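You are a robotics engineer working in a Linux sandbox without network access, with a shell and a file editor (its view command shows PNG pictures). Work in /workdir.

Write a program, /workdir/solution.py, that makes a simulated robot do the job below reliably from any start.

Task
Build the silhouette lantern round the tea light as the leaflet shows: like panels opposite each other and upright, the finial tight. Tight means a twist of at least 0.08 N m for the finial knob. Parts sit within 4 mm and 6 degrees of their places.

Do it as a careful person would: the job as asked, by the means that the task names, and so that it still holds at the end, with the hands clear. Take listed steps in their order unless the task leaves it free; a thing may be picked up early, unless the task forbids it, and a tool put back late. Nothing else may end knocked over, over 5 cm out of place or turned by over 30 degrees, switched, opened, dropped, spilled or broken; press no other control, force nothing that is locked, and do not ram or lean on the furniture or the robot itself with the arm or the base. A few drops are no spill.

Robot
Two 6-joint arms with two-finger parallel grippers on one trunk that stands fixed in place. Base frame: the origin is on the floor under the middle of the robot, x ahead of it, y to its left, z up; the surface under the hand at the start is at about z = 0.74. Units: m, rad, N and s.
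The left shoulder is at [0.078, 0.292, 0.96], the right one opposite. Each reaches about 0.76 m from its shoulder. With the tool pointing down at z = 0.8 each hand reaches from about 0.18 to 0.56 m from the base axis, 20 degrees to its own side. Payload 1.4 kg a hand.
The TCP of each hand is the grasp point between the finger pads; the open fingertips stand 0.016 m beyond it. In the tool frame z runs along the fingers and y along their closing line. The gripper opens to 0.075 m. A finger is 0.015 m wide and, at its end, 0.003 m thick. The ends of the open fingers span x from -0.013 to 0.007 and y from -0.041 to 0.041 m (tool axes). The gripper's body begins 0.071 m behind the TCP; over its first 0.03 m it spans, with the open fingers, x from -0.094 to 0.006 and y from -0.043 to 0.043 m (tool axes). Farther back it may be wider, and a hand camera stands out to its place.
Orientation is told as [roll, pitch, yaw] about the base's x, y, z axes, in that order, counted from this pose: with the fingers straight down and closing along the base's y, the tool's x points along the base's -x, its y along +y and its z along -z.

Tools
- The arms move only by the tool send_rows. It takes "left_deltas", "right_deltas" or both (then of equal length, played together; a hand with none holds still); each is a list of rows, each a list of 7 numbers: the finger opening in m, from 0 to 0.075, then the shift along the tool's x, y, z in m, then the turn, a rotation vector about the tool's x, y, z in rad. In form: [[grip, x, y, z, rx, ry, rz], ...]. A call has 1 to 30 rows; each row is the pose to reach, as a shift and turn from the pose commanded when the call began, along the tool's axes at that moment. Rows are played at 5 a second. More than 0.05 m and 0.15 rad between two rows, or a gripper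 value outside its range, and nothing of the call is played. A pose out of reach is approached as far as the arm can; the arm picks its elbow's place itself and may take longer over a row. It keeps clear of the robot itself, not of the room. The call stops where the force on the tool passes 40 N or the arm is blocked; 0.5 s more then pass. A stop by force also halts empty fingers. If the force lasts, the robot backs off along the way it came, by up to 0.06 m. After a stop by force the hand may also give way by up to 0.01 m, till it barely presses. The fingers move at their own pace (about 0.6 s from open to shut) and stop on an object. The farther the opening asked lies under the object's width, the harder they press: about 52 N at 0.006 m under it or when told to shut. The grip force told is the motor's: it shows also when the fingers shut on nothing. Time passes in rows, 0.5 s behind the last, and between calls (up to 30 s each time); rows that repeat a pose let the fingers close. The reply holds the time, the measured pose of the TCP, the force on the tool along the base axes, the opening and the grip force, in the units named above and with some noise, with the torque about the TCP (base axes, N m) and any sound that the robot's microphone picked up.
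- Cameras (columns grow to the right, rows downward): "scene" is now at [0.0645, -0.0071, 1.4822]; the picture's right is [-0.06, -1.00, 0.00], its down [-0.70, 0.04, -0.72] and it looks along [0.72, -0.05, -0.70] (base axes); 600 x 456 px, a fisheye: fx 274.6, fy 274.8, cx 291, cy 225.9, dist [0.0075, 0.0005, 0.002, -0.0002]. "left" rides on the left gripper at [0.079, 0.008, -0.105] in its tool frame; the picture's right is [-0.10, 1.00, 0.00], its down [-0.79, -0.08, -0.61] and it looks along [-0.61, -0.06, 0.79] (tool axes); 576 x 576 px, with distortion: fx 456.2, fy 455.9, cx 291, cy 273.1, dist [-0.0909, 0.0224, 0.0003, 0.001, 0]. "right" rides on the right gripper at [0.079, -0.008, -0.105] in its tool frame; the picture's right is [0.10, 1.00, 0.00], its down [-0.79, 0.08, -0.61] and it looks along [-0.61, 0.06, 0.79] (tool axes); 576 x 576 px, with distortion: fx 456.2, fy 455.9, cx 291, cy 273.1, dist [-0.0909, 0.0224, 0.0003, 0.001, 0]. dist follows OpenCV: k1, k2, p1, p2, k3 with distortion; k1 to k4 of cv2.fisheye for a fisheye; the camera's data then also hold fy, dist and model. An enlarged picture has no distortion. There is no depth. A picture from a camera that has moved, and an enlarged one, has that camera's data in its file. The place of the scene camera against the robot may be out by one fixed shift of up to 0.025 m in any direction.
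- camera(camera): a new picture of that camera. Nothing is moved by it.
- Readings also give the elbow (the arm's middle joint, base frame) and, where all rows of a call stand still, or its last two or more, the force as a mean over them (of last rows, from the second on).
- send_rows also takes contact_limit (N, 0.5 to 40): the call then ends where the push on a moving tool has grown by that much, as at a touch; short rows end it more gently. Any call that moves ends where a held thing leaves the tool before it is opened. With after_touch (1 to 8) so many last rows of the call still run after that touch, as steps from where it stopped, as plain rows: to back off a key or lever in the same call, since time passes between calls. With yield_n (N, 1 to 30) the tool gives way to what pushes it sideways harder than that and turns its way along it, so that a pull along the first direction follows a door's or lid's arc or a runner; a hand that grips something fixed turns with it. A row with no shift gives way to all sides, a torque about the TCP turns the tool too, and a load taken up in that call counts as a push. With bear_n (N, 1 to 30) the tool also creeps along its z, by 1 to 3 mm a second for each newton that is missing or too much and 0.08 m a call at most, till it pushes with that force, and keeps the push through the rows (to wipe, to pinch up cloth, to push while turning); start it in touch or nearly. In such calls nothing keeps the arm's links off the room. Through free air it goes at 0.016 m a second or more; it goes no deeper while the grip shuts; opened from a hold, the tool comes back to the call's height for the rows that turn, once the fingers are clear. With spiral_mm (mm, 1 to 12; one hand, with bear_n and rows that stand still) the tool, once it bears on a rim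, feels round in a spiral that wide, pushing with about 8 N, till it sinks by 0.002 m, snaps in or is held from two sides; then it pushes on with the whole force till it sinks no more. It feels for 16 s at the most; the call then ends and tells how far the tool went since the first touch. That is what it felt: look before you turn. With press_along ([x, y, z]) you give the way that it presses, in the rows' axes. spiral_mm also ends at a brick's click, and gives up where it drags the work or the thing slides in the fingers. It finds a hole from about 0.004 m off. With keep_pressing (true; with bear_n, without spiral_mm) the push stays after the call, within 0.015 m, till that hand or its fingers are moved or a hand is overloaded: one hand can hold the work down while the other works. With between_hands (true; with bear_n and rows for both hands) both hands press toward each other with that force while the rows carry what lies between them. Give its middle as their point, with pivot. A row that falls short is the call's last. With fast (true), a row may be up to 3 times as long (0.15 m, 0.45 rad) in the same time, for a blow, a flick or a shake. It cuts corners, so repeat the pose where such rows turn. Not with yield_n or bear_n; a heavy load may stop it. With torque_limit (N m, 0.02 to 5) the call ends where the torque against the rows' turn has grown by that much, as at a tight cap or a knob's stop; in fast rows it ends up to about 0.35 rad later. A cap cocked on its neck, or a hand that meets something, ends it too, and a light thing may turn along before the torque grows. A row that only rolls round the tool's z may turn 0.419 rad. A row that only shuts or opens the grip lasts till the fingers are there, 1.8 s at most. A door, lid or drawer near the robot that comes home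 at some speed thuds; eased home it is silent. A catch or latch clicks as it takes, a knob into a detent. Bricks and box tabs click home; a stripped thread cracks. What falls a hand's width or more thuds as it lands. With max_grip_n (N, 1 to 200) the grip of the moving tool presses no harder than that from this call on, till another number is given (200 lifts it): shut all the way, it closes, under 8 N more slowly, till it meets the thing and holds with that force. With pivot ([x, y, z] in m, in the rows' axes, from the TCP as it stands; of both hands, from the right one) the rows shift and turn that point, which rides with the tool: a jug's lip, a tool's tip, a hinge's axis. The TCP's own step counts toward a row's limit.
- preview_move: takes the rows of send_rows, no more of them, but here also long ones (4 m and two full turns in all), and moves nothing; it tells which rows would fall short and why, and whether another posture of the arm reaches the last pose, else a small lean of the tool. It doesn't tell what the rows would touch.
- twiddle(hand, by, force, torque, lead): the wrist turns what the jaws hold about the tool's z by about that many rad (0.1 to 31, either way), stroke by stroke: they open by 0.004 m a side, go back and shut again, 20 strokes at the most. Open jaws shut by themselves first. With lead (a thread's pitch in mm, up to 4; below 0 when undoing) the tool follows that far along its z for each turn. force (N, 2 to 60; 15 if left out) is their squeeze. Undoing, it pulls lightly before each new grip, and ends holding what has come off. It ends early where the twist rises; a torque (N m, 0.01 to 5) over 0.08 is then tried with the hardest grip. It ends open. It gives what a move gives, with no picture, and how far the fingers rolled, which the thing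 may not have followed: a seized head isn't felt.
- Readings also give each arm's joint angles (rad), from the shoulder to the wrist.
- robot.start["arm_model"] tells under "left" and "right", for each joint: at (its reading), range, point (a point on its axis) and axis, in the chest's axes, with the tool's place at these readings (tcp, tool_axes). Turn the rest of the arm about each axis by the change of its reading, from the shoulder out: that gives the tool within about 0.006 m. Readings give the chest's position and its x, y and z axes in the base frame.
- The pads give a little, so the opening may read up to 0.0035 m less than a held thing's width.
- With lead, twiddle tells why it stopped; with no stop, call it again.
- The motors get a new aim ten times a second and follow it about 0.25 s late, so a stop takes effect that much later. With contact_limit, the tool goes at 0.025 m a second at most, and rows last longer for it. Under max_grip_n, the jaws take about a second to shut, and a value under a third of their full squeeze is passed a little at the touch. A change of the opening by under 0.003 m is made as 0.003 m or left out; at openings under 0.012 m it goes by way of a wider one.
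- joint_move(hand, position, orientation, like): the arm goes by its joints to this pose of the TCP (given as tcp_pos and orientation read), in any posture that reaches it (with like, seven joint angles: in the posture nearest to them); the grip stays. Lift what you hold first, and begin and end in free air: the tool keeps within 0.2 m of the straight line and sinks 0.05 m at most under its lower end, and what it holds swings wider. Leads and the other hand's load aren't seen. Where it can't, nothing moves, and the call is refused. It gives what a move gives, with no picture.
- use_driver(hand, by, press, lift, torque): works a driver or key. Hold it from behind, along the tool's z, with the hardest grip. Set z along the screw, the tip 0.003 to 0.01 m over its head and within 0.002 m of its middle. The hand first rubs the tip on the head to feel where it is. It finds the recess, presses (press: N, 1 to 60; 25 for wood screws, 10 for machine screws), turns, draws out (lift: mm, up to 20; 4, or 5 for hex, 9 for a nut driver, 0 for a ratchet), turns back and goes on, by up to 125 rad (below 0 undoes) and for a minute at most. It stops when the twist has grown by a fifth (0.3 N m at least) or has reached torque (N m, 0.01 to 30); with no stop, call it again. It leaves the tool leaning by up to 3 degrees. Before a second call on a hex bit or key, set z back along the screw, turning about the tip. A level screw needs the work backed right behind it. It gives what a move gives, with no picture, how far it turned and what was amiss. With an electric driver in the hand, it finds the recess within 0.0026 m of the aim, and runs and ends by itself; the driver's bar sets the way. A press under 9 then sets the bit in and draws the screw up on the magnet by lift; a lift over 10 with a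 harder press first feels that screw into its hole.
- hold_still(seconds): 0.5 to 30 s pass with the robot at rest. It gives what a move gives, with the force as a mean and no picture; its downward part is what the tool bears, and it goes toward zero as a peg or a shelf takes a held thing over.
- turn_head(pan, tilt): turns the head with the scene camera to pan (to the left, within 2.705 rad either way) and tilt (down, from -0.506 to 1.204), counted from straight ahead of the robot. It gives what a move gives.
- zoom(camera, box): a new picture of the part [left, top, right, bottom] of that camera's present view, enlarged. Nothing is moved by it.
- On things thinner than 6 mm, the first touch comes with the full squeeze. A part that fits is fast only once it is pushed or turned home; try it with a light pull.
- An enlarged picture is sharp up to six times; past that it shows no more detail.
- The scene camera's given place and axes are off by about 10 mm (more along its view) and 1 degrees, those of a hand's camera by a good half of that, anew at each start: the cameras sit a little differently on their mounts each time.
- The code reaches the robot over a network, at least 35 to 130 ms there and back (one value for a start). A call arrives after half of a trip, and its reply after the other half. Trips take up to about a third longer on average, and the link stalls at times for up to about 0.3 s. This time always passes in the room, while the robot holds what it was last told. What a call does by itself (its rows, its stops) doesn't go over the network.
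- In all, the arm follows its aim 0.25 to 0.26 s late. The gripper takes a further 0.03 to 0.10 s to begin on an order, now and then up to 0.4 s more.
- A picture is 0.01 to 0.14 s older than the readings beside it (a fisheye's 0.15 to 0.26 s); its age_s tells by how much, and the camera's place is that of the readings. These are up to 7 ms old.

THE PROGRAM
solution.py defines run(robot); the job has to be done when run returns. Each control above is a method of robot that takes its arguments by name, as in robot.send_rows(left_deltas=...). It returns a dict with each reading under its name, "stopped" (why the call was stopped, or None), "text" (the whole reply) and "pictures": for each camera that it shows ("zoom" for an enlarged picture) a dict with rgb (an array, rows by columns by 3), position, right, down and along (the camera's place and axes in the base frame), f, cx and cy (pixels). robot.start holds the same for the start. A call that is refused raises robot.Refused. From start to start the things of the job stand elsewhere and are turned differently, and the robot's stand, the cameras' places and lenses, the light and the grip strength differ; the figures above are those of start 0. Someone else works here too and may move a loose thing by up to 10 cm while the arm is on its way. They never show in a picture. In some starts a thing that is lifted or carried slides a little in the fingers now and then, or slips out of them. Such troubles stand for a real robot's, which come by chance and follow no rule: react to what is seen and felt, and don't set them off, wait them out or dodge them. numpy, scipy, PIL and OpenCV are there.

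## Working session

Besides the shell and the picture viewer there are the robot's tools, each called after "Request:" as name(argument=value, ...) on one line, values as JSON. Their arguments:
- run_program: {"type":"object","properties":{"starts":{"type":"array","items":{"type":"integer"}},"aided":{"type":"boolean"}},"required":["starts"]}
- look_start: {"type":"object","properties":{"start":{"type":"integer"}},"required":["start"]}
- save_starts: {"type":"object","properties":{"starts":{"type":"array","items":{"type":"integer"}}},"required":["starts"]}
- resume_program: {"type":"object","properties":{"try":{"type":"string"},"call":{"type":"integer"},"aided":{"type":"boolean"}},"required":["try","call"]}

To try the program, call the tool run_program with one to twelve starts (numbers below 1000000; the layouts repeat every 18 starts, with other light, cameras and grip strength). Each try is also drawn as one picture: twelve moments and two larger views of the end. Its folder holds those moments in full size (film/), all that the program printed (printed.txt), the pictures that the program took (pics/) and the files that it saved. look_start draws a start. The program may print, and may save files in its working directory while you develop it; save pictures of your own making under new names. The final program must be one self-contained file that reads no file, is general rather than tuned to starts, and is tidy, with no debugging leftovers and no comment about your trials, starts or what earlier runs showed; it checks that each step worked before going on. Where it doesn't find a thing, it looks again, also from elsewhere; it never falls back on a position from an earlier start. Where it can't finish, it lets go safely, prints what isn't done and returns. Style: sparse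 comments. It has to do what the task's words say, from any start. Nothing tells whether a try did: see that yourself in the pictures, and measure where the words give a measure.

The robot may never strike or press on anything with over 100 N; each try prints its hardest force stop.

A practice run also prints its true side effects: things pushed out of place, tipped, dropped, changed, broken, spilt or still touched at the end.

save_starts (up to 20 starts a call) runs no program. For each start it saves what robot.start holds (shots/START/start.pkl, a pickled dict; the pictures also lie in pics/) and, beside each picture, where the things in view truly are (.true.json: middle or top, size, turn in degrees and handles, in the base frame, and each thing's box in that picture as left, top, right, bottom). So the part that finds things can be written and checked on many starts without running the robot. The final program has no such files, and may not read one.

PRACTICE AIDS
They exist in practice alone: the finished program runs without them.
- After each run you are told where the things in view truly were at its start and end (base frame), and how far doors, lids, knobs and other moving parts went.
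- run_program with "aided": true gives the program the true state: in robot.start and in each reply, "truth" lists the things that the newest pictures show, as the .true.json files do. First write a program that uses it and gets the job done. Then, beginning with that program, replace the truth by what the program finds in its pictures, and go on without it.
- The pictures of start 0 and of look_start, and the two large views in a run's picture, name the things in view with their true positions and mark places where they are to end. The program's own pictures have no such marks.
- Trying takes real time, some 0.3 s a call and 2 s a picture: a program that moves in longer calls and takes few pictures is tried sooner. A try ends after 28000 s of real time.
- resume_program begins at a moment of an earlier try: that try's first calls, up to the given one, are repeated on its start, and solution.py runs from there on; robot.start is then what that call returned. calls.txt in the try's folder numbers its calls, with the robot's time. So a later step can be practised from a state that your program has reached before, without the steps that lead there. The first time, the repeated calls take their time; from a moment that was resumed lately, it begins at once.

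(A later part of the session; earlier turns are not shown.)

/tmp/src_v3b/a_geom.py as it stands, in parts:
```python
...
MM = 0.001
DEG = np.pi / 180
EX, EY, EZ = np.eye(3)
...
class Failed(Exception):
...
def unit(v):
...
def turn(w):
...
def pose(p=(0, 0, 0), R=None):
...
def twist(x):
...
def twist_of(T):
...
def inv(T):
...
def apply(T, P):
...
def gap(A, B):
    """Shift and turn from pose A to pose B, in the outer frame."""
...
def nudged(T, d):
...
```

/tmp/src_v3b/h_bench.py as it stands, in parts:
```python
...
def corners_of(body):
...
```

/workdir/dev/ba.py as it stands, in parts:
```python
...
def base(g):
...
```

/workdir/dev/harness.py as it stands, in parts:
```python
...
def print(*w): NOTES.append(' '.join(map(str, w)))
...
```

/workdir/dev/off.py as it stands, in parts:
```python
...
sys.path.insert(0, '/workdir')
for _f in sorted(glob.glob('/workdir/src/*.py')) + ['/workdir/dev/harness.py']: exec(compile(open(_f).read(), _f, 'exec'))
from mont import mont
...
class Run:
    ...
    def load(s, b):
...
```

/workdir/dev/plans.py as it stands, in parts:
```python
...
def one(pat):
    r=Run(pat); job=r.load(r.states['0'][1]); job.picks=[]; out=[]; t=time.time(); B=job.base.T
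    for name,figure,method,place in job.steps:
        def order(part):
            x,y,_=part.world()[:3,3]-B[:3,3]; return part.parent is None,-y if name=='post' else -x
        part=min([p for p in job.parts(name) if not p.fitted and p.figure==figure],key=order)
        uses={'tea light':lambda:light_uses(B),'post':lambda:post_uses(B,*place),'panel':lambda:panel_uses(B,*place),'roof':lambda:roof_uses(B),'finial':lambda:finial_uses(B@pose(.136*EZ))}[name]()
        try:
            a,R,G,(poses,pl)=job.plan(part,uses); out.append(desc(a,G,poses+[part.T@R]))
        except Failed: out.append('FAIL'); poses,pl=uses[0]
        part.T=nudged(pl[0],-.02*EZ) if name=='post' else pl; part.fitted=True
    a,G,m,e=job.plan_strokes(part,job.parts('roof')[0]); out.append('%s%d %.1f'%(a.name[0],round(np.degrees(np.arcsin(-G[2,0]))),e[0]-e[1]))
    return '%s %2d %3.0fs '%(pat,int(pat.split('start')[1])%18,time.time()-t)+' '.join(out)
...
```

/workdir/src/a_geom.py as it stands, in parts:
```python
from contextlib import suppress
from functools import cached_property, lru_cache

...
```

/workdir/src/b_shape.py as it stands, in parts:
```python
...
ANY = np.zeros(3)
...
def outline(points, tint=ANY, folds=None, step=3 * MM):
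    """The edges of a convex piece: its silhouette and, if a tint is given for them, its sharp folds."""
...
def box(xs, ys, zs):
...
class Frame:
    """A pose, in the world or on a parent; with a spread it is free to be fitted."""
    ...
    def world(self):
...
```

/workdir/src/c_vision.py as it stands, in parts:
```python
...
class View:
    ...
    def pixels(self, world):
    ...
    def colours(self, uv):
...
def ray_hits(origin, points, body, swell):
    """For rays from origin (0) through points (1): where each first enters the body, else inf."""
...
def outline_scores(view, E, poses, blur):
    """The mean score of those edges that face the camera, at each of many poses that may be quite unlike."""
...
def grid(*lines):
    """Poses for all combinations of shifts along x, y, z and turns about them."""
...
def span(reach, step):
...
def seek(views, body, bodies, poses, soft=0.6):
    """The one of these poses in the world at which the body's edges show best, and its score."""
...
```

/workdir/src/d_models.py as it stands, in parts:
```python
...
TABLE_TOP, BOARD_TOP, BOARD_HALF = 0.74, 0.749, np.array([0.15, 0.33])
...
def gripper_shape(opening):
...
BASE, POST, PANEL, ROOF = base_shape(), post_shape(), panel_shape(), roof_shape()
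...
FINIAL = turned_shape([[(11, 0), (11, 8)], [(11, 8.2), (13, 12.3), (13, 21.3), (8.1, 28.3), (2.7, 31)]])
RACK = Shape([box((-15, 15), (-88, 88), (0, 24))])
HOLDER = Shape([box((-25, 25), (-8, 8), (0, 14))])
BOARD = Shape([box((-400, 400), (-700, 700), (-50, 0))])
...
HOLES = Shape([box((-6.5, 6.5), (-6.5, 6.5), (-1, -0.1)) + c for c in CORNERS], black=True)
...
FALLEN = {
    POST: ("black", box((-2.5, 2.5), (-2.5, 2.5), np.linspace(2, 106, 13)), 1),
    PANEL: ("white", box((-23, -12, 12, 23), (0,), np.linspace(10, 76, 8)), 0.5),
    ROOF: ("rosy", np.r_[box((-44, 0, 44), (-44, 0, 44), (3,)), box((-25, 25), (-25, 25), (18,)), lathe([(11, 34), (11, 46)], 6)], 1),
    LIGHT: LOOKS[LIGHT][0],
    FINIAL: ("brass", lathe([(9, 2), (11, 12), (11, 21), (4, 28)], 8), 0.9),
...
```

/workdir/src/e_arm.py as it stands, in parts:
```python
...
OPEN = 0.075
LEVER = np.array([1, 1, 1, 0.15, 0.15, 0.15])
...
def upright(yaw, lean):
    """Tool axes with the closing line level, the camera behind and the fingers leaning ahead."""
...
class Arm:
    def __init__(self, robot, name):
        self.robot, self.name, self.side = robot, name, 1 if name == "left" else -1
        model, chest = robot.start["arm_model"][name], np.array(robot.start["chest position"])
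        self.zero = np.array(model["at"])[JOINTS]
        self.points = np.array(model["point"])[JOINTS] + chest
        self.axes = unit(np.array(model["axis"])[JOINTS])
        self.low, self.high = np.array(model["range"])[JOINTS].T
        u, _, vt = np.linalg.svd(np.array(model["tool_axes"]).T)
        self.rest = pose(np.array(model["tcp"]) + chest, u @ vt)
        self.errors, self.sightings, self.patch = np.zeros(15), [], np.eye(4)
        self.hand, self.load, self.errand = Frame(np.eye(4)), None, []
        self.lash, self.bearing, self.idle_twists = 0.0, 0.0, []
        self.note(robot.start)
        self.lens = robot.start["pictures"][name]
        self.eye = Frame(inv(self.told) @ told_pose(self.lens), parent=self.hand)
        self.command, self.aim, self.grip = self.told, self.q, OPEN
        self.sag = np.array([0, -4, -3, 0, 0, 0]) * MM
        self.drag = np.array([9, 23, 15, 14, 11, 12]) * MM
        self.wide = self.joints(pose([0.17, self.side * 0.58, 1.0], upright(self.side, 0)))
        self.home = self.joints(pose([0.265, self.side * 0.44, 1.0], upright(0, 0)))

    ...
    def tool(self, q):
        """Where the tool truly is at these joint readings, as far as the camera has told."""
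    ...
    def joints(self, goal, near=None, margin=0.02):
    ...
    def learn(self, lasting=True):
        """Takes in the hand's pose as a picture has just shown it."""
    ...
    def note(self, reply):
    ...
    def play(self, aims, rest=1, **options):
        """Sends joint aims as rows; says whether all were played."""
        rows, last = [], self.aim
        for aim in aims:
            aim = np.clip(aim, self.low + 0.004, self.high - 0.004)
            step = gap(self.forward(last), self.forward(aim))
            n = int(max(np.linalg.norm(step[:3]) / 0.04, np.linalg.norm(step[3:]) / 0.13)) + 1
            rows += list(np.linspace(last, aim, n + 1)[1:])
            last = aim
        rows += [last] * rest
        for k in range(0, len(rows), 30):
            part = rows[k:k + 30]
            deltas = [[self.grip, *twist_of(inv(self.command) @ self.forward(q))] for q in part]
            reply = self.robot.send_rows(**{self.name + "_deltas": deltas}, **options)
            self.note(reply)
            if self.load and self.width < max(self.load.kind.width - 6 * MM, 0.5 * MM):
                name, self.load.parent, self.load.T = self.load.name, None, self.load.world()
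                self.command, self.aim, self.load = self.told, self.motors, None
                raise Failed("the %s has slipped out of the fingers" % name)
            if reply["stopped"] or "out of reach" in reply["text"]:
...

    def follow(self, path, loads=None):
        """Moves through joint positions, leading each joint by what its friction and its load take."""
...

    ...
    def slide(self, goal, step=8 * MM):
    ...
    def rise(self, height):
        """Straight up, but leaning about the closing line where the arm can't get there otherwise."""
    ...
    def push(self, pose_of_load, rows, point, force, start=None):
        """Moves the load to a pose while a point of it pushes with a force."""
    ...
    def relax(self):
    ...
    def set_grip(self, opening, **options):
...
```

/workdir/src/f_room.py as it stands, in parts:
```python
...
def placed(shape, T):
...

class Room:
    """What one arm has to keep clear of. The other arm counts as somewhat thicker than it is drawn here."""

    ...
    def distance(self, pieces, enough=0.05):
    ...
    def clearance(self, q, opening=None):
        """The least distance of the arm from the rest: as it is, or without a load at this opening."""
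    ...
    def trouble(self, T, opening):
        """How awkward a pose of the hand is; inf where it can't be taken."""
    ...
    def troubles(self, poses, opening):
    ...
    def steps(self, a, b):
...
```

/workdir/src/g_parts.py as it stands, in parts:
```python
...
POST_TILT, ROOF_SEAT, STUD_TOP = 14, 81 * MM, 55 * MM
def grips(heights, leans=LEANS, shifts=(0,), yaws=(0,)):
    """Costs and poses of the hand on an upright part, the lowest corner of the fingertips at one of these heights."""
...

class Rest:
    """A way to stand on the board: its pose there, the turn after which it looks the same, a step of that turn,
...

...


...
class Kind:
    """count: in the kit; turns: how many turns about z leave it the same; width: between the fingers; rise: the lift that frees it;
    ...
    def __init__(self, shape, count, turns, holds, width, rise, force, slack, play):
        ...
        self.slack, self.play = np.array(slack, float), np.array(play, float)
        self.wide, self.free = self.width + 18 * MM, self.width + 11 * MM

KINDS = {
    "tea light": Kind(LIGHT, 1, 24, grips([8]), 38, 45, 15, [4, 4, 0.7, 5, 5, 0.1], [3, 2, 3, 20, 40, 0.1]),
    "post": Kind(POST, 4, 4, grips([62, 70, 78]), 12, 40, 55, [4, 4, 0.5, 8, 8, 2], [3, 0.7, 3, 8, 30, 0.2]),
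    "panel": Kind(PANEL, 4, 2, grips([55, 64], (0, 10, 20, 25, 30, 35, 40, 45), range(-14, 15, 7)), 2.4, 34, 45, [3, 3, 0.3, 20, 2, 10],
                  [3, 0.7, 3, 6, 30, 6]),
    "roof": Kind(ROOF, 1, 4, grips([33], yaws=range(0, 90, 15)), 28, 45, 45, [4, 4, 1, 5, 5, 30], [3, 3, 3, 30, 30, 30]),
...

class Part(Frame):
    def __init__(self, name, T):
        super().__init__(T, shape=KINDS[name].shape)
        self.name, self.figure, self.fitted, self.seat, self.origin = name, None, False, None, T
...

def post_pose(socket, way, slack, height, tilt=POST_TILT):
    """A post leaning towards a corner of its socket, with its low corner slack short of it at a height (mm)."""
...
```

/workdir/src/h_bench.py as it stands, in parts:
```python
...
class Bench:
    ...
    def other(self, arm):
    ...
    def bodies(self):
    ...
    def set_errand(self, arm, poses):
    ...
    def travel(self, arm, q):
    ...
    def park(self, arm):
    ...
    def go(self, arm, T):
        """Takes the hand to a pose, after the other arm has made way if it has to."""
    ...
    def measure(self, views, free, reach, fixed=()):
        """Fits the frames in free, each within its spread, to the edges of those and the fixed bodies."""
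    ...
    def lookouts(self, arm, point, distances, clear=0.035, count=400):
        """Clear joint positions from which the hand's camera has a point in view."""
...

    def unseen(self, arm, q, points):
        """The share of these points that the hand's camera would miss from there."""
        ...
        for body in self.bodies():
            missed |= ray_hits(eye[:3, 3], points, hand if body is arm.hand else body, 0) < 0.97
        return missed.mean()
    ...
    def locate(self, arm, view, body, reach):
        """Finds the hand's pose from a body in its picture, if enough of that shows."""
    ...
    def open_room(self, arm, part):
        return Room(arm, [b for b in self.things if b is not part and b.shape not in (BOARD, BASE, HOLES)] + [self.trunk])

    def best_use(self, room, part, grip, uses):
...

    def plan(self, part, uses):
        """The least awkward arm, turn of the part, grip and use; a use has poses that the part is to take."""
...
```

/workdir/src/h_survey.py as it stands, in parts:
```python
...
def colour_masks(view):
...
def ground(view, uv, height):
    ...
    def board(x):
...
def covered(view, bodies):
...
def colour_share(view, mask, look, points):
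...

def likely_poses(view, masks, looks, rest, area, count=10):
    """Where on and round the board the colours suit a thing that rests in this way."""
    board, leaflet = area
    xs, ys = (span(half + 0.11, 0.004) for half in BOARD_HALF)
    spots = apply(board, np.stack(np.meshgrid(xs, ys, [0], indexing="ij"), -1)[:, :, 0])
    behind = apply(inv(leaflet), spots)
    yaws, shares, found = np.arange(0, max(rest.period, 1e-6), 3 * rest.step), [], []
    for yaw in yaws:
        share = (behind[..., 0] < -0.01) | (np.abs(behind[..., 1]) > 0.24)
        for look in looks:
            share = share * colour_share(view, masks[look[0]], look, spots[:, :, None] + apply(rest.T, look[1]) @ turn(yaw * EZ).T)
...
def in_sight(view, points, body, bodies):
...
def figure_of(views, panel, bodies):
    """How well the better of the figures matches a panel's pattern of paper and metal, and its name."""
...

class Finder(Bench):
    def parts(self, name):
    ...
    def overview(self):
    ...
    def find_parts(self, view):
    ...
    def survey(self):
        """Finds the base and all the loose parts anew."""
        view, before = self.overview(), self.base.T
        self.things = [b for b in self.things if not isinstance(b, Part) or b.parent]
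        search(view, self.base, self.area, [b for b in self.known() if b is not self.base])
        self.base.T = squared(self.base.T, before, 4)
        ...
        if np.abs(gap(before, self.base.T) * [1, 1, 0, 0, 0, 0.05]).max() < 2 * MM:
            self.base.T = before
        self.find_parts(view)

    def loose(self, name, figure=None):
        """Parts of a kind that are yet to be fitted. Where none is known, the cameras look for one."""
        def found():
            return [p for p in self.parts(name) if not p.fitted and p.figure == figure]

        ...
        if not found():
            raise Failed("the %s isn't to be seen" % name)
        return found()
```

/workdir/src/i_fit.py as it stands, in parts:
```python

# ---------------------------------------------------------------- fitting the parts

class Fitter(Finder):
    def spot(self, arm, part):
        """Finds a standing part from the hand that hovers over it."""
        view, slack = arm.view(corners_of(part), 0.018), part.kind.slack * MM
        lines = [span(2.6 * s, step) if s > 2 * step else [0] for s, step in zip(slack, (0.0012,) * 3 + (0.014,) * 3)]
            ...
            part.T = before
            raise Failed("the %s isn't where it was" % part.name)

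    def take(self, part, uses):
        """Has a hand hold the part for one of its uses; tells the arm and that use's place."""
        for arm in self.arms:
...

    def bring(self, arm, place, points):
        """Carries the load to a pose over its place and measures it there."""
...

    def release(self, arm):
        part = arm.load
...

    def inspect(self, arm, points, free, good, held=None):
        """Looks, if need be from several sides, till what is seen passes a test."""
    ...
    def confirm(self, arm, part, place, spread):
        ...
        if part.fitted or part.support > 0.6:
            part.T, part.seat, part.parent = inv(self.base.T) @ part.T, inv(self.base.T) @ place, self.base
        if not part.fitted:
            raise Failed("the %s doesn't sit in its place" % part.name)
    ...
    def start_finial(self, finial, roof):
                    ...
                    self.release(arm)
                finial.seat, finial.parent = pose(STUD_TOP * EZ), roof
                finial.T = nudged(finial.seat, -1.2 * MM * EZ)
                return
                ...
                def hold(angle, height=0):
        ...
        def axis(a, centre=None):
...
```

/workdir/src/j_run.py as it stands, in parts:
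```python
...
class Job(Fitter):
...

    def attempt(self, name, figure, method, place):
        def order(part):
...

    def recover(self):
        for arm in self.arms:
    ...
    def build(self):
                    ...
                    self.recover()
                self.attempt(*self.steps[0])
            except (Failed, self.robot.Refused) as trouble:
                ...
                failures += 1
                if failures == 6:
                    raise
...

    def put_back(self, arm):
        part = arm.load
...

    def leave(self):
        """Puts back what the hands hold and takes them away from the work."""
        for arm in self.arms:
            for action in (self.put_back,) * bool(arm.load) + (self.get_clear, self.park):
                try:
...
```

```bash
cd /workdir && cat > src/h_tumble.py <<'E'


# ---------------------------------------------------------------- finding parts that have fallen

def colour_odds(view, shape, known):
    """Where a shape's colour shows; in doubt where a known body may hide it."""
    tall = [b for b in known if b.shape not in (BASE, RACK, HOLDER)]
    shown = np.maximum(colour_masks(view)[FALLEN[shape][0]], 0.3 * covered(view, known))
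    return np.where(covered(view, tall), 0.3, shown)


def tumble(views, shape, known, spots):
    """The pose, of any tilt, at which a shape shows best near these spots of the first view, and its merit.
    Many guesses improve at random, and the worst give way to the best. A guess is a turn, a centre,
    and by how much the first and the last view disagree."""
    corners, rng = np.vstack(shape.pieces), np.random.default_rng()
    middle, size = (corners.min(0) + corners.max(0)) / 2, np.ptp(corners, axis=0).max()
    look, ways = FALLEN[shape], [view.eye.world()[:3, 3] - spots.mean(0) for view in views]
    masks, apart = [colour_odds(view, shape, known) for view in views], np.cross(unit(ways[0]), unit(ways[-1])) / 2
    E = outline(corners, step=6 * MM) if shape is FINIAL else shape.edges[::2]

    def rated(R, x, soft):
        poses = np.tile(np.eye(4), (len(x), 1, 1))
        poses[:, :3, :3], poses[:, :3, 3] = R, x[:, :3] - R @ middle
        height = (corners @ R[:, 2].T).min(0) + poses[:, 2, 3] - TABLE_TOP
        merit, edges = np.exp(np.minimum(height / 0.01, -height) - (x[:, 3] / 0.025) ** 2 + 0.08 * R[:, 2, 2] ** 3), []
        for view, mask, way, side in zip(views, masks, ways, (1, -1)):
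            shifted = poses.copy()
            shifted[:, :3, 3] += side * x[:, 3:] * apart
            share = colour_share(view, mask, look, look[1] @ R.transpose(0, 2, 1) + shifted[:, None, :3, 3])
            merit *= (0.1 + share) ** (1 / len(views))
            blur = round(soft * MM * view.f / np.linalg.norm(way) + 0.2)
            edges.append(outline_scores(view, E, shifted, blur) if soft else 1)
        return R, x, poses, merit * np.mean(edges, 0)

    count = 30000
    centres = spots[rng.integers(len(spots), size=count)]
    rays = views[0].eye.world()[:3, 3] - centres
    centres += rays / rays[:, 2:] * (rng.random((count, 1)) ** 2 * 0.14 - 0.015) + rng.normal(size=(count, 3)) * size / 6
    R = Rotation.from_quat(rng.normal(size=(count, 4)) * np.where(rng.random((count, 1)) < 0.2, [0.1, 0.1, 1, 1], 1))
    R, x, poses, merit = rated(R.as_matrix(), np.c_[centres, np.zeros(count)], 0)
    for soft, count in ((0, 600), (2.5, 300), (2.5, 100), (1.3, 40), (0.6, 15)):
        keep = np.repeat(np.argsort(-merit)[:count], 600 // count)
        R, x, poses, merit = rated(R[keep], x[keep], soft)
        for _ in range(15):
            step = rng.normal(size=(600, 7)) * 10 ** rng.uniform(-1.2, 0, (600, 1)) * (rng.random((600, 7)) < 0.6)
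            new = rated(R @ Rotation.from_rotvec(0.3 * step[:, 4:]).as_matrix(), x + 0.007 * step[:, :4], soft)
            better = new[3] > merit
            for old, value in zip((R, x, poses, merit), new):
                old[better] = value[better]
    return poses[merit.argmax()], merit.max()


def search_fallen(view, body, area, known):
    """Like search, for a part that may lie in any way."""
    uv = np.argwhere(ndi.binary_opening(colour_odds(view, body.shape, known) > 0.5, iterations=3))[:, ::-1]
    spots = ground(view, uv, BOARD_TOP + 0.01)
    spots = spots[within(area, spots)]
    if len(spots) < 40:
        return False
    body.T, merit = tumble([view], body.shape, known, spots)
    note("tumbled", body.name, merit, corners_of(body).mean(0) * 1000, body.T[2, 2])
    return merit > 0.2


def tenon_sign(views, post, bodies):
    """How plainly the post's grooves end where its foot is taken to be; middling if that is hidden."""
    signs = []
    for view in views:
        side = unit(np.cross(apply(inv(post.world()), view.eye.world()[:3, 3]), EZ))
        strips = np.linspace(-5, 5, 21)[:, None, None] * side + np.r_[5:15, 26:36][:, None] * EZ
        points = apply(post.world(), strips * MM)
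        if in_sight(view, points.reshape(-1, 3), post, bodies).all():
            tones = view.colours(view.pixels(points)).mean(-1)
            change = tones[:, 10:].mean(1) - tones[:, :10].mean(1)
            signs.append(np.abs(change - np.median(change)).mean() / np.median(tones))
    return min(signs, default=0.045)


def settle(views, part, bodies):
    """Decides what a part's outline leaves open: which end is its top, its figure, and its turn about its axis."""
    if part.shape in (POST, PANEL):
        ends, signs = [part.T, part.T @ pose(part.height * EZ, turn(np.pi * EY))], []
        for part.T in ends:
            signs.append(figure_of(views, part, bodies) if part.shape is PANEL else (tenon_sign(views, part, bodies), None))
        note("ends", signs)
        best = max((0, 1), key=lambda k: ends[k][2, 2] if abs(part.T[2, 2]) > 0.95 else signs[k][0])
        part.T, part.figure = ends[best], signs[best][1]
    part.lying = part.T[2, 2] < 0.7 and part.name in LYING
    if part.lying:
        up = part.T[2, :2] * [part.shape is not PANEL, 1]
        part.T = part.T @ pose(R=turn(np.arctan2(-up[0], up[1]) * EZ))


class Finder(Surveyor):
    def two_views(self, part):
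        """Close pictures of a part from two sides."""
        point, views, ways = corners_of(part).mean(0), [], []
        points = point + (corners_of(part) - point)[::1 + len(corners_of(part)) // 16] * 1.2 + 3 * MM * EZ
        places = [(self.unseen(arm, q, points, part), unit(point - apply(arm.tool(q), arm.eye.T[:3, 3])), arm, q)
                  for arm in self.arms for q in self.lookouts(arm, point, (0.23, 0.36))]
        for _ in range(min(5, len(places))):
            places.sort(key=lambda p: p[0] + abs(p[1][2] + 0.85) + 3 * sum(max(0, p[1] @ way - 0.75) for way in ways))
            _, way, arm, q = places.pop(0)
            with suppress(Failed):
                if not arm.load:
                    arm.set_grip(OPEN)
                self.go(arm, arm.tool(q))
                views.append(arm.view(point + box((-50, 50), (-50, 50), (-10, 20)), 0.015))
                views[-1].eye = Frame(arm.eye.world())
                ways.append(way)
            if len(views) == 2:
                return views
        raise Failed("no view of the " + part.name)

    def examine(self, part, known):
        """Finds how a part stands or lies; says whether it shows well."""
        views, guess, found = self.two_views(part), part.T, []
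        tumbled = tumble(views, part.shape, known, corners_of(part).mean(0, keepdims=True))[0]
        eyes = [view.eye.T for view in views]
        for part.T, bonus in ((guess, 0.06 * part.stands), (tumbled, 0)):
            for view, T in zip(views, eyes):
                view.eye.T = T
            free = {view.eye: [2, 2, 0.5, 3, 3, 5] for view in views}
            free[part] = KINDS[part.name].slack if bonus else [3, 3, 3, 50, 50, 50]
            support = self.measure(views, free, 0.007 if bonus else 0.002)
            found.append((support + bonus, part.T, bonus > 0, [view.eye.T for view in views]))
        support, part.T, part.stands, eyes = max(found, key=lambda f: f[0])
        note("examined", part.name, [round(f[0], 2) for f in found], gap(self.base.T, part.T)[:3] * 1000, part.T[2, 2])
        if support < 0.5:
            part.T = guess
            return False
        for view, T in zip(views, eyes):
            view.eye.T = T
        settle(views, part, known)
        part.doubtful = False
        return True

    def sweep(self):
        """Pictures of the whole board: from the head, and then piece by piece from the hands."""
        yield self.overview()
        for x, y in ((0.1, 0.22), (0.1, -0.22), (0.13, 0), (-0.1, 0.2), (-0.1, -0.2)):
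            arm, point = self.arms[y < 0], apply(self.area[0], [x, y, 0])
            patch = point + box((-80, 0, 80), (-80, 0, 80), (20,))
            for q in sorted(self.lookouts(arm, point, (0.25, 0.4)), key=lambda q: self.unseen(arm, q, patch))[:1]:
                self.go(arm, arm.tool(q))
                view = arm.view(patch, 0.05)
                view.eye = Frame(arm.eye.world())
                yield view

    def gather(self, name):
        """Makes sure of all the parts of a kind: examines those in doubt and looks for those that are missing."""
        decoys = []

        def complete():
            for part in self.parts(name):
                if part.doubtful and not self.examine(part, [b for b in self.things if b in self.known() and b is not part]):
                    self.things.remove(part)
                    decoys.append(part)
            return len(self.parts(name)) == KINDS[name].count

        if complete():
            return
        for view in self.sweep():
            known = self.known()
            for find in (search, search_fallen, search_fallen):
                part = Part(name, np.eye(4), stands=find is search, doubtful=True)
                if find(view, part, self.area, known + decoys + self.parts(name)):
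                    self.things.append(part)
                    if complete():
                        return
        self.things += [part for part in decoys if part.stands][:KINDS[name].count - len(self.parts(name))]

    def loose(self, name, figure):
        """The parts of a kind that are yet to be fitted."""
        self.gather(name)
        found = [p for p in self.parts(name) if not p.fitted and p.figure == figure]
        if not found:
            raise Failed("the %s isn't to be seen" % name)
        return found
E
python3 - <<'E'
from dev.ed import *
# --- survey
sub('src/h_survey.py','class Finder(Bench):','class Surveyor(Bench):')
cut('src/h_survey.py','''
    def loose(self, name, figure=None):''',None,'')
sub('src/h_survey.py','''def likely_poses(view, masks, looks, rest, area, count=10):''','''def within(area, spots):
    """Which spots lie on or round the board, and before the leaflet."""
    on, behind = (apply(inv(T), spots) for T in area)
    return (np.abs(on[..., :2]) < BOARD_HALF + 0.12).all(-1) & ((behind[..., 0] < -0.01) | (np.abs(behind[..., 1]) > 0.24))


def likely_poses(view, masks, looks, rest, area, count=10):''')
sub('src/h_survey.py','''    board, leaflet = area
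    xs, ys = (span(half + 0.11, 0.004) for half in BOARD_HALF)
    spots = apply(board, np.stack(np.meshgrid(xs, ys, [0], indexing="ij"), -1)[:, :, 0])
    behind = apply(inv(leaflet), spots)
''','''    xs, ys = (span(half + 0.11, 0.004) for half in BOARD_HALF)
    spots = apply(area[0], np.stack(np.meshgrid(xs, ys, [0], indexing="ij"), -1)[:, :, 0])
''')
sub('src/h_survey.py','''        share = (behind[..., 0] < -0.01) | (np.abs(behind[..., 1]) > 0.24)
''','''        share = within(area, spots)
''')
sub('src/h_survey.py','''        """Finds the base and all the loose parts anew."""
        view, before = self.overview(), self.base.T
        self.things = [b for b in self.things if not isinstance(b, Part) or b.parent]
''','''        """Finds the base and the standing parts anew. Those that weren't there before are in doubt."""
        view, before = self.overview(), self.base.T
        old = [b for b in self.things if isinstance(b, Part) and not b.parent]
        self.things = [b for b in self.things if b not in old]
''')
sub('src/h_survey.py','''            self.base.T = before
        self.find_parts(view)
''','''            self.base.T = before
        self.find_parts(view)
        for part in self.things:
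            if isinstance(part, Part) and not part.parent:
                part.doubtful = not any(p.name == part.name and p.stands and not p.doubtful
                                        and np.linalg.norm(gap(p.T, part.T)[:3]) < 0.008 for p in old)
''')
# --- bench
sub('src/h_bench.py','''    def unseen(self, arm, q, points):''','''    def unseen(self, arm, q, points, owner=None):''')
sub('src/h_bench.py','''            missed |= ray_hits(eye[:3, 3], points, hand if body is arm.hand else body, 0) < 0.97''','''            if body is not owner and body.shape is not BOARD:
                missed |= ray_hits(eye[:3, 3], points, hand if body is arm.hand else body, 0) < 0.97''')
sub('src/h_bench.py','''b.shape not in (BOARD, BASE, HOLES)] + [self.trunk])''','''b.shape not in (BOARD, HOLES)] + [self.trunk])''')
cut('src/h_bench.py','''    def plan(self, part, uses):''',None,'''    def plan(self, part, uses, arms):
        """The least awkward arm, turn of the part, grip and use; a use has poses that the part is to take."""
        best, kind = (np.inf, None), part.kind
        for arm in arms:
            room = self.open_room(arm, part)
            for first, grip in sorted(kind.holds, key=lambda g: g[0]):
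                if first >= best[0]:
                    break
                take = put = np.inf, None
                for R in kind.turns:
                    T = part.T @ R @ grip
                    reach = np.linalg.norm(T[:3, 3] - arm.points[1])
                    if reach < 0.66 and abs(T[2, 1]) < 0.7 and off_the_board(T, kind.wide):
                        poses = [nudged(T, h * EZ) for h in np.linspace(0.006 * part.lying, part.headroom(T), 3)]
                        tried = sum(a is arm and np.linalg.norm(gap(P, T) * LEVER) < 0.03 for a, P in self.picks)
                        cost = 3 * reach + 20 * T[2, 1] ** 2 + tried + room.troubles(poses, kind.wide)
                        take = min(take, (cost, R), key=lambda t: t[0])
                if first + take[0] < best[0]:
                    put = self.best_use(room, part, grip, uses)
                if first + take[0] + put[0] < best[0]:
                    best = first + take[0] + put[0], (arm, take[1], grip, put[1])
        if best[1] is None:
            raise Failed("no way to take and place the " + part.name)
        return best[1]
''')
sub('src/f_room.py','''class Room:''','''def off_the_board(T, opening):
    """Whether all of a gripper at this pose but its fingertips keeps off the board."""
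    P = np.vstack(gripper_shape(round(opening / MM)).pieces)
    return apply(T, P[P[:, 2] < -0.02])[:, 2].min() > BOARD_TOP + 3 * MM


class Room:''')
# --- parts
sub('src/g_parts.py','''class Rest:''','''def side_grips(places, reach_over=0):
    """The same on a part that lies with its y up, at these places along its z; reach_over favours a hand
    that comes from over the part's top."""
    frames = [(0.03 * abs(z - places[0]), pose(z * MM * EZ, np.c_[EZ, EX, EY])) for z in places]
    return [(first + cost + reach_over * (1 + (F @ grip)[2, 2]), F @ grip)
            for first, F in frames for cost, grip in grips([-5], (0, 15, 30, 45, -15, -25), yaws=(0, 180))]


class Rest:''')
sub('src/g_parts.py','''        self.wide, self.free = self.width + 18 * MM, self.width + 11 * MM''','''        self.wide, self.free = min(self.width + 18 * MM, OPEN), min(self.width + 11 * MM, OPEN)''')
cut('src/g_parts.py','''

class Part(Frame):''','''def post_pose(''','''LYING = {name: Kind(KINDS[name].shape, 0, 1, holds, width, 45, force, [4, 1.5, 4, 15, 40, 15], [0.5, 3, 3, 120, 8, 8])
         for name, holds, width, force in (("tea light", side_grips([9], 10), 38, 15),
                                           ("post", side_grips([22, 12, 34, 55, 80, 98]), 12, 40),
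                                           ("panel", side_grips([22, 12, 34, 55, 75]), 65, 12),
                                           ("finial", side_grips([16], 10), 26, 20))}


class Part(Frame):
    """stands: it was found upright on the board or in its stand; lying: it is to be taken, or is held, from the side."""
    stands, doubtful, lying = True, False, False

    def __init__(self, name, T, stands=True, doubtful=False):
        super().__init__(T, shape=KINDS[name].shape)
        self.name, self.stands, self.doubtful = name, stands, doubtful
        self.figure, self.seat, self.fitted, self.lying = None, None, False, False

    @property
    def kind(self):
        return (LYING if self.lying else KINDS)[self.name]

    @property
    def height(self):
        return np.vstack(self.shape.pieces)[:, 2].max()

    def headroom(self, T, up=EZ):
        """The lift that takes the fingertips of a hand at this pose clear over the part."""
        tips = apply(T, box((-10, 6), (0,), (16,)))
        return max((corners_of(self) @ up).max() + 0.011 - (tips @ up).min(), self.kind.rise)


''')
# --- arm
sub('src/e_arm.py','''            if self.load and self.width < max(self.load.kind.width - 6 * MM, 0.5 * MM):
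                name, self.load.parent, self.load.T = self.load.name, None, self.load.world()
                self.command, self.aim, self.load = self.told, self.motors, None
                raise Failed("the %s has slipped out of the fingers" % name)''','''            if self.load and self.width < max(self.girth - 6 * MM, 0.5 * MM):
                self.command, self.aim = self.told, self.motors
                raise Failed("the %s has slipped out of the fingers" % self.unload().name)''')
sub('src/e_arm.py','''    def follow(self, path, loads=None):''','''    def unload(self):
        part, self.load, self.errand = self.load, None, []
        part.T, part.parent, part.doubtful = part.world(), None, True
        return part

    def follow(self, path, loads=None):''')
sub('src/e_arm.py','''        self.hand, self.load, self.errand = Frame(np.eye(4)), None, []''','''        self.hand, self.load, self.girth, self.errand = Frame(np.eye(4)), None, 0.0, []''')
# --- fitter
cut('src/i_fit.py','''

# ---------------------------------------------------------------- fitting the parts''','''    def bring(self, arm, place, points):''','''

# ---------------------------------------------------------------- fitting the parts

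class Fitter(Handler):
''')
cut('src/i_fit.py','''    def release(self, arm):''','''    def inspect(''','')
sub('src/i_fit.py','''            part.T, part.seat, part.parent = inv(self.base.T) @ part.T, inv(self.base.T) @ place, self.base
''','''            part.T, part.seat = inv(self.base.T) @ part.T, inv(self.base.T) @ place
            part.parent, part.doubtful = self.base, False
''')
sub('src/i_fit.py','''                finial.seat, finial.parent = pose(STUD_TOP * EZ), roof
''','''                finial.seat, finial.parent, finial.doubtful = pose(STUD_TOP * EZ), roof, False
''')
cut('src/j_run.py','''    def attempt(self''','''    def recover(self):''','''    def attempt(self, name, figure, method, place, fallen_first):
        def order(part):
            x, y, _ = part.world()[:3, 3] - self.base.T[:3, 3]
            return part.parent is None, part.stands == fallen_first, -y if name == "post" else -x

        getattr(self, method)(min(self.loose(name, figure), key=order), *place)

''')
sub('src/j_run.py','''self.attempt(*self.steps[0])''','''self.attempt(*self.steps[0], failures < 5)''')
sub('src/j_run.py','''if failures == 6:''','''if failures == 8:''')
cut('src/j_run.py','''    def put_back(self, arm):''','''    def leave(self):''','')
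sub('src/j_run.py','''            for action in (self.put_back,) * bool(arm.load) + (self.get_clear, self.park):''','''            for action in (self.get_clear, self.set_down) * bool(arm.load) + (self.get_clear, self.park):''')
sub('src/j_run.py','''"""Puts back what the hands hold''','''"""Sets down what the hands hold''')
E
cat > src/i_carry.py <<'E'


# ---------------------------------------------------------------- taking, handing over and setting down

class Handler(Finder):
    def spot(self, arm, part):
        """Finds a part from the hand that hovers over it or holds it."""
        view, before = arm.view(corners_of(part), 0.018), part.T
        spread = part.kind.play if part.parent else part.kind.slack
        lines = [span(2.6 * s, step) if s > 2 * step else [0] for s, step in zip(spread * MM, (0.0012,) * 3 + (0.014,) * 3)]
        if part.kind is KINDS["panel"]:
            lines[0], lines[3] = span(0.006, 0.002), span(0.12, 0.02)
        part.T = before @ inv(part.world()) @ seek([view], part, self.bodies(), part.world() @ grid(*lines))[0]
        support = self.measure([view], {part: spread}, 0.002)
        note("spot", part.name, support, twist_of(inv(before) @ part.T) * 1000)
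        if support < 0.45:
            part.T, part.doubtful = before, not part.parent
            raise Failed("the %s isn't where it was" % part.name)

    def take(self, part, uses):
        """Has a hand hold the part for one of its uses; tells the arm and that use's place."""
        if part.lying:
            self.right(part, uses)
        for arm in self.arms:
            if arm.load is part:
                poses, place = self.best_use(self.open_room(arm, part), part, inv(part.T), uses)[1]
                break
        else:
            part.T, part.parent, part.seat = part.world(), None, None
            arm, R, grip, (poses, place) = self.plan(part, uses, self.arms)
            self.pick(arm, part, R, grip)
        self.set_errand(arm, [P @ inv(part.T) for P in poses])
        return arm, place

    def pick(self, arm, part, R, grip):
        part.T = part.T @ R
        self.picks.append((arm, part.T @ grip))
        arm.set_grip(part.kind.wide, max_grip_n=part.kind.force)
        above = part.headroom(part.T @ grip) * EZ
        self.go(arm, nudged(part.T @ grip, above))
        self.spot(arm, part)
        self.grasp(arm, part, part.kind, grip, above)
        arm.rise(part.kind.rise + 0.005)
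        self.get_clear(arm, 2 * MM)

    def grasp(self, arm, part, kind, grip, above):
        """Comes down on a part from above, shuts the fingers on it and takes it for the hand's load."""
        goal = part.world() @ grip
        arm.reach(nudged(goal, above), 2.5 * MM)
        arm.reach(goal, 1.5 * MM)
        miss, there = twist_of(inv(arm.hand.T) @ goal), np.linalg.norm(gap(arm.hand.T, goal)[:3]) < 0.009
        if there:
            arm.set_grip(0)
            arm.play([], rest=3)
        note("take", arm.name, np.round(np.arcsin(grip[0, 2]) / DEG), miss * 1000, arm.width)
        if not there or not max(kind.width - 0.006, 0.0006) < arm.width < kind.width + 0.002:
            arm.set_grip(kind.wide)
            arm.slide(nudged(arm.hand.T, above))
            raise Failed("the fingers don't get hold of the " + part.name)
        part.T = twist(miss if part.shape is ROOF else miss * [1, 0, 1, 0, 1, 0]) @ inv(grip)
        part.parent, arm.load, arm.girth = arm.hand, part, kind.width

    def release(self, arm):
        arm.relax()
        part = arm.unload()
        arm.set_grip(part.kind.free)
        arm.rise(part.headroom(arm.hand.T))

    def get_clear(self, arm, margin=0.012):
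        if arm.grip == 0 and not arm.load:
            arm.set_grip(min(arm.width + 0.015, OPEN))
        for _ in range(6):
            if self.room(arm).clearance(arm.q) < margin:
                arm.rise(0.02)

    def right(self, part, uses):
        """Takes a lying part from the side. A long one is handed to the other hand, which takes it from the top;
        a short one, or one that can't be handed over, is set down in the open."""
        holds = {arm: self.holds_for(arm, part, uses) if part.shape in (POST, PANEL) else [] for arm in self.arms}
        if not part.parent:
            try:
                giver, R, grip, _ = self.plan(part, [([], None)], [arm for arm in self.arms if holds[self.other(arm)]])
            except Failed:
                giver, R, grip, _ = self.plan(part, [([], None)], self.arms)
            self.pick(giver, part, R, grip)
        giver, = [arm for arm in self.arms if arm.load is part]
        self.spot(giver, part)
        meeting = self.meeting(giver, holds[self.other(giver)])
        if meeting is None:
            self.set_down(giver)
            raise Failed("the %s is to be taken anew" % part.name)
        self.hand_over(giver, *meeting)

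    def holds_for(self, arm, part, uses):
        """The best few grips from the top with which an arm could fit a part, and their costs."""
        room, stand_in = self.open_room(arm, part), Part(part.name, part.T)
        holds = [(cost + self.best_use(room, stand_in, grip, uses)[0], grip) for cost, grip in stand_in.kind.holds]
        return sorted((hold for hold in holds if hold[0] < np.inf), key=lambda hold: hold[0])[:8]

    def meeting(self, giver, holds):
        """Joint positions of the giver, a turn of its load and the other hand's grip, at which both are at ease."""
        part, taker, rng = giver.load, self.other(giver), np.random.default_rng()
        kind, best = KINDS[part.name], (np.inf, None)
        own, room = Room(giver, self.things + [self.trunk]), self.open_room(taker, part)
        for _ in range(500 * bool(holds)):
            x, y, z, yaw, lean, roll = rng.uniform([0.25, -0.1, 0.88, -2, 0, -0.8], [0.45, 0.15, 1.05, 0.3, 1.4, 0.8])
            T = pose([x, y * giver.side, z], upright(yaw * giver.side, lean) @ turn(roll * EX))
            q = giver.joints(T, margin=0.15)
            if q is None or own.clearance(q) < 0.035:
                continue
            P, near = T @ part.T, Room(taker, [Frame(T, shape=giver.hand.shape)])
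            for (cost, grip), R in product(holds, kind.turns):
                H, cost = P @ R @ grip, cost + own.trouble(T, giver.width)
                if cost < best[0] and H[:3, 2] @ unit(H[:3, 3] - taker.points[1]) > 0.2:
                    cost += room.troubles([H, nudged(H, 0.06 * P[:3, 2])], kind.wide)
                    apart = near.clearance(taker.joints(H), kind.wide) if cost < best[0] else 0
                    if apart > 0.012 and cost + 0.06 / apart < best[0]:
                        best = cost + 0.06 / apart, (q, R, grip)
        note("meeting", best[0], best[1] and giver.tool(best[1][0])[:3, 2:].T)
        return best[1]

    def hand_over(self, giver, q, R, grip):
        part, taker = giver.load, self.other(giver)
        kind, wide = KINDS[part.name], part.kind.wide
        self.park(taker)
        self.travel(giver, q)
        self.spot(giver, part)
        grip, up = R @ grip, part.world()[:3, 2]
        above = part.headroom(part.world() @ grip, up) * up
        taker.set_grip(kind.wide, max_grip_n=kind.force)
        self.travel(taker, taker.joints(nudged(part.world() @ grip, above)))
        for _ in range(2):
            taker.reach(nudged(part.world() @ grip, above), 2.5 * MM)
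            if not self.locate(taker, taker.view(corners_of(part), 0.018), part, 0.008):
                raise Failed("the %s isn't seen in the other hand" % part.name)
            note("meet", part.support, gap(taker.tool(taker.q), taker.hand.T) * 1000)
            taker.learn(False)
        self.grasp(taker, part, kind, grip, above)
        part.T, part.lying, giver.load = part.T @ R, False, None
        giver.set_grip(wide)
        giver.slide(giver.hand.T @ pose(-0.04 * EZ))
        self.park(giver)

    def set_down(self, arm):
        """Sets the load down on a free spot of the board: a short part as upright as can be, a long one as flat."""
        part, rng, best = arm.load, np.random.default_rng(), (np.inf, None)
        room, corners = self.open_room(arm, part), np.vstack(part.shape.pieces)
        for _ in range(4000):
            x, y, yaw, lean = rng.uniform([*(0.04 - BOARD_HALF), -2, -0.6], [*(BOARD_HALF - 0.04), 2, 0.9])
            P = pose(R=upright(yaw, lean)) @ part.T
            P[:3, 3] = apply(self.area[0], [x, y, -(corners @ P[2, :3]).min()]) - P[:3, :3] @ corners.mean(0) * [1, 1, 0]
            tilt, T = np.arccos(P[2, 2].clip(-1, 1)), P @ inv(part.T)
            fault = abs(P[2, 2]) if part.shape in (POST, PANEL) else tilt if tilt < 0.45 else 1 + abs(P[2, 2]) + 0.3 * P[0, 2]
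            cost = 10 * fault + 5 * abs(P[1, 3])
            if cost < best[0] and off_the_board(T, part.kind.free):
                cost += 0.03 / max(room.distance(placed(part.shape, P)) - 0.01, 1e-6)
                if cost < best[0]:
                    best = min(best, (cost + room.troubles([T, nudged(T, 0.05 * EZ)], part.kind.free), P), key=lambda b: b[0])
        if best[0] > 100:
            raise Failed("no place to set the %s down" % part.name)
        note("set down", best[0], best[1][:3, 3] * 1000, best[1][:3, 2])
        self.go(arm, nudged(best[1], 0.05 * EZ) @ inv(part.T))
        arm.push(nudged(best[1], -2 * MM * EZ), 10, ANY, -EZ, ANY)
        self.release(arm)
E
sed -i 's/^from functools import cached_property, lru_cache/from functools import cached_property, lru_cache\nfrom itertools import product/' src/a_geom.py
sed -i 's/job.plan(part,uses)/job.plan(part,uses,job.arms)/' dev/plans.py; ./build.sh dev/main.py; export OMP_NUM_THREADS=1; PYTHONPATH=/workdir python3 dev/plans.py > /tmp/plans_new.txt; mkdir -p /tmp/old && tar xzf bak/v5.tgz -C /tmp/old && sed -i "s#/workdir/src#/tmp/old/src#" /tmp/old/dev/off.py && cp mont.py /tmp/old/ && (cd /tmp/old && PYTHONPATH=/tmp/old python3 dev/plans.py > /tmp/plans_old.txt); python3 - <<'E'
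for a,b in zip(open('/tmp/plans_old.txt'),open('/tmp/plans_new.txt')):
    a,b=a.split(),b.split(); d=[(i-3,x,y) for i,(x,y) in enumerate(zip(a,b)) if x!=y and i>2]
    if d: print(a[1],d)
E
```

```text
2508 solution.py
0 [(0, 'l0@8:1.25', 'l0@8:1.31')]
1 [(0, 'l0@8:1.03', 'l0@8:1.30')]
3 [(0, 'l0@8:1.51', 'l0@8:1.64')]
4 [(0, 'l0@8:1.04', 'l0@8:1.10')]
5 [(0, 'l-20@11:1.27', 'l-20@11:1.94')]
8 [(0, 'l0@8:0.96', 'l0@8:1.33')]
9 [(0, 'l0@8:1.25', 'l0@8:1.58')]
10 [(0, 'r0@8:1.02', 'r0@8:1.03')]
11 [(0, 'r0@8:1.22', 'r0@8:1.34')]
12 [(0, 'r0@8:1.04', 'r0@8:1.11')]
13 [(0, 'l0@8:1.03', 'l0@8:1.13')]
14 [(0, 'l0@8:1.03', 'l0@8:1.33')]
15 [(0, 'l0@8:1.01', 'l0@8:1.12')]
17 [(0, 'l0@8:1.23', 'l0@8:1.34')]
```

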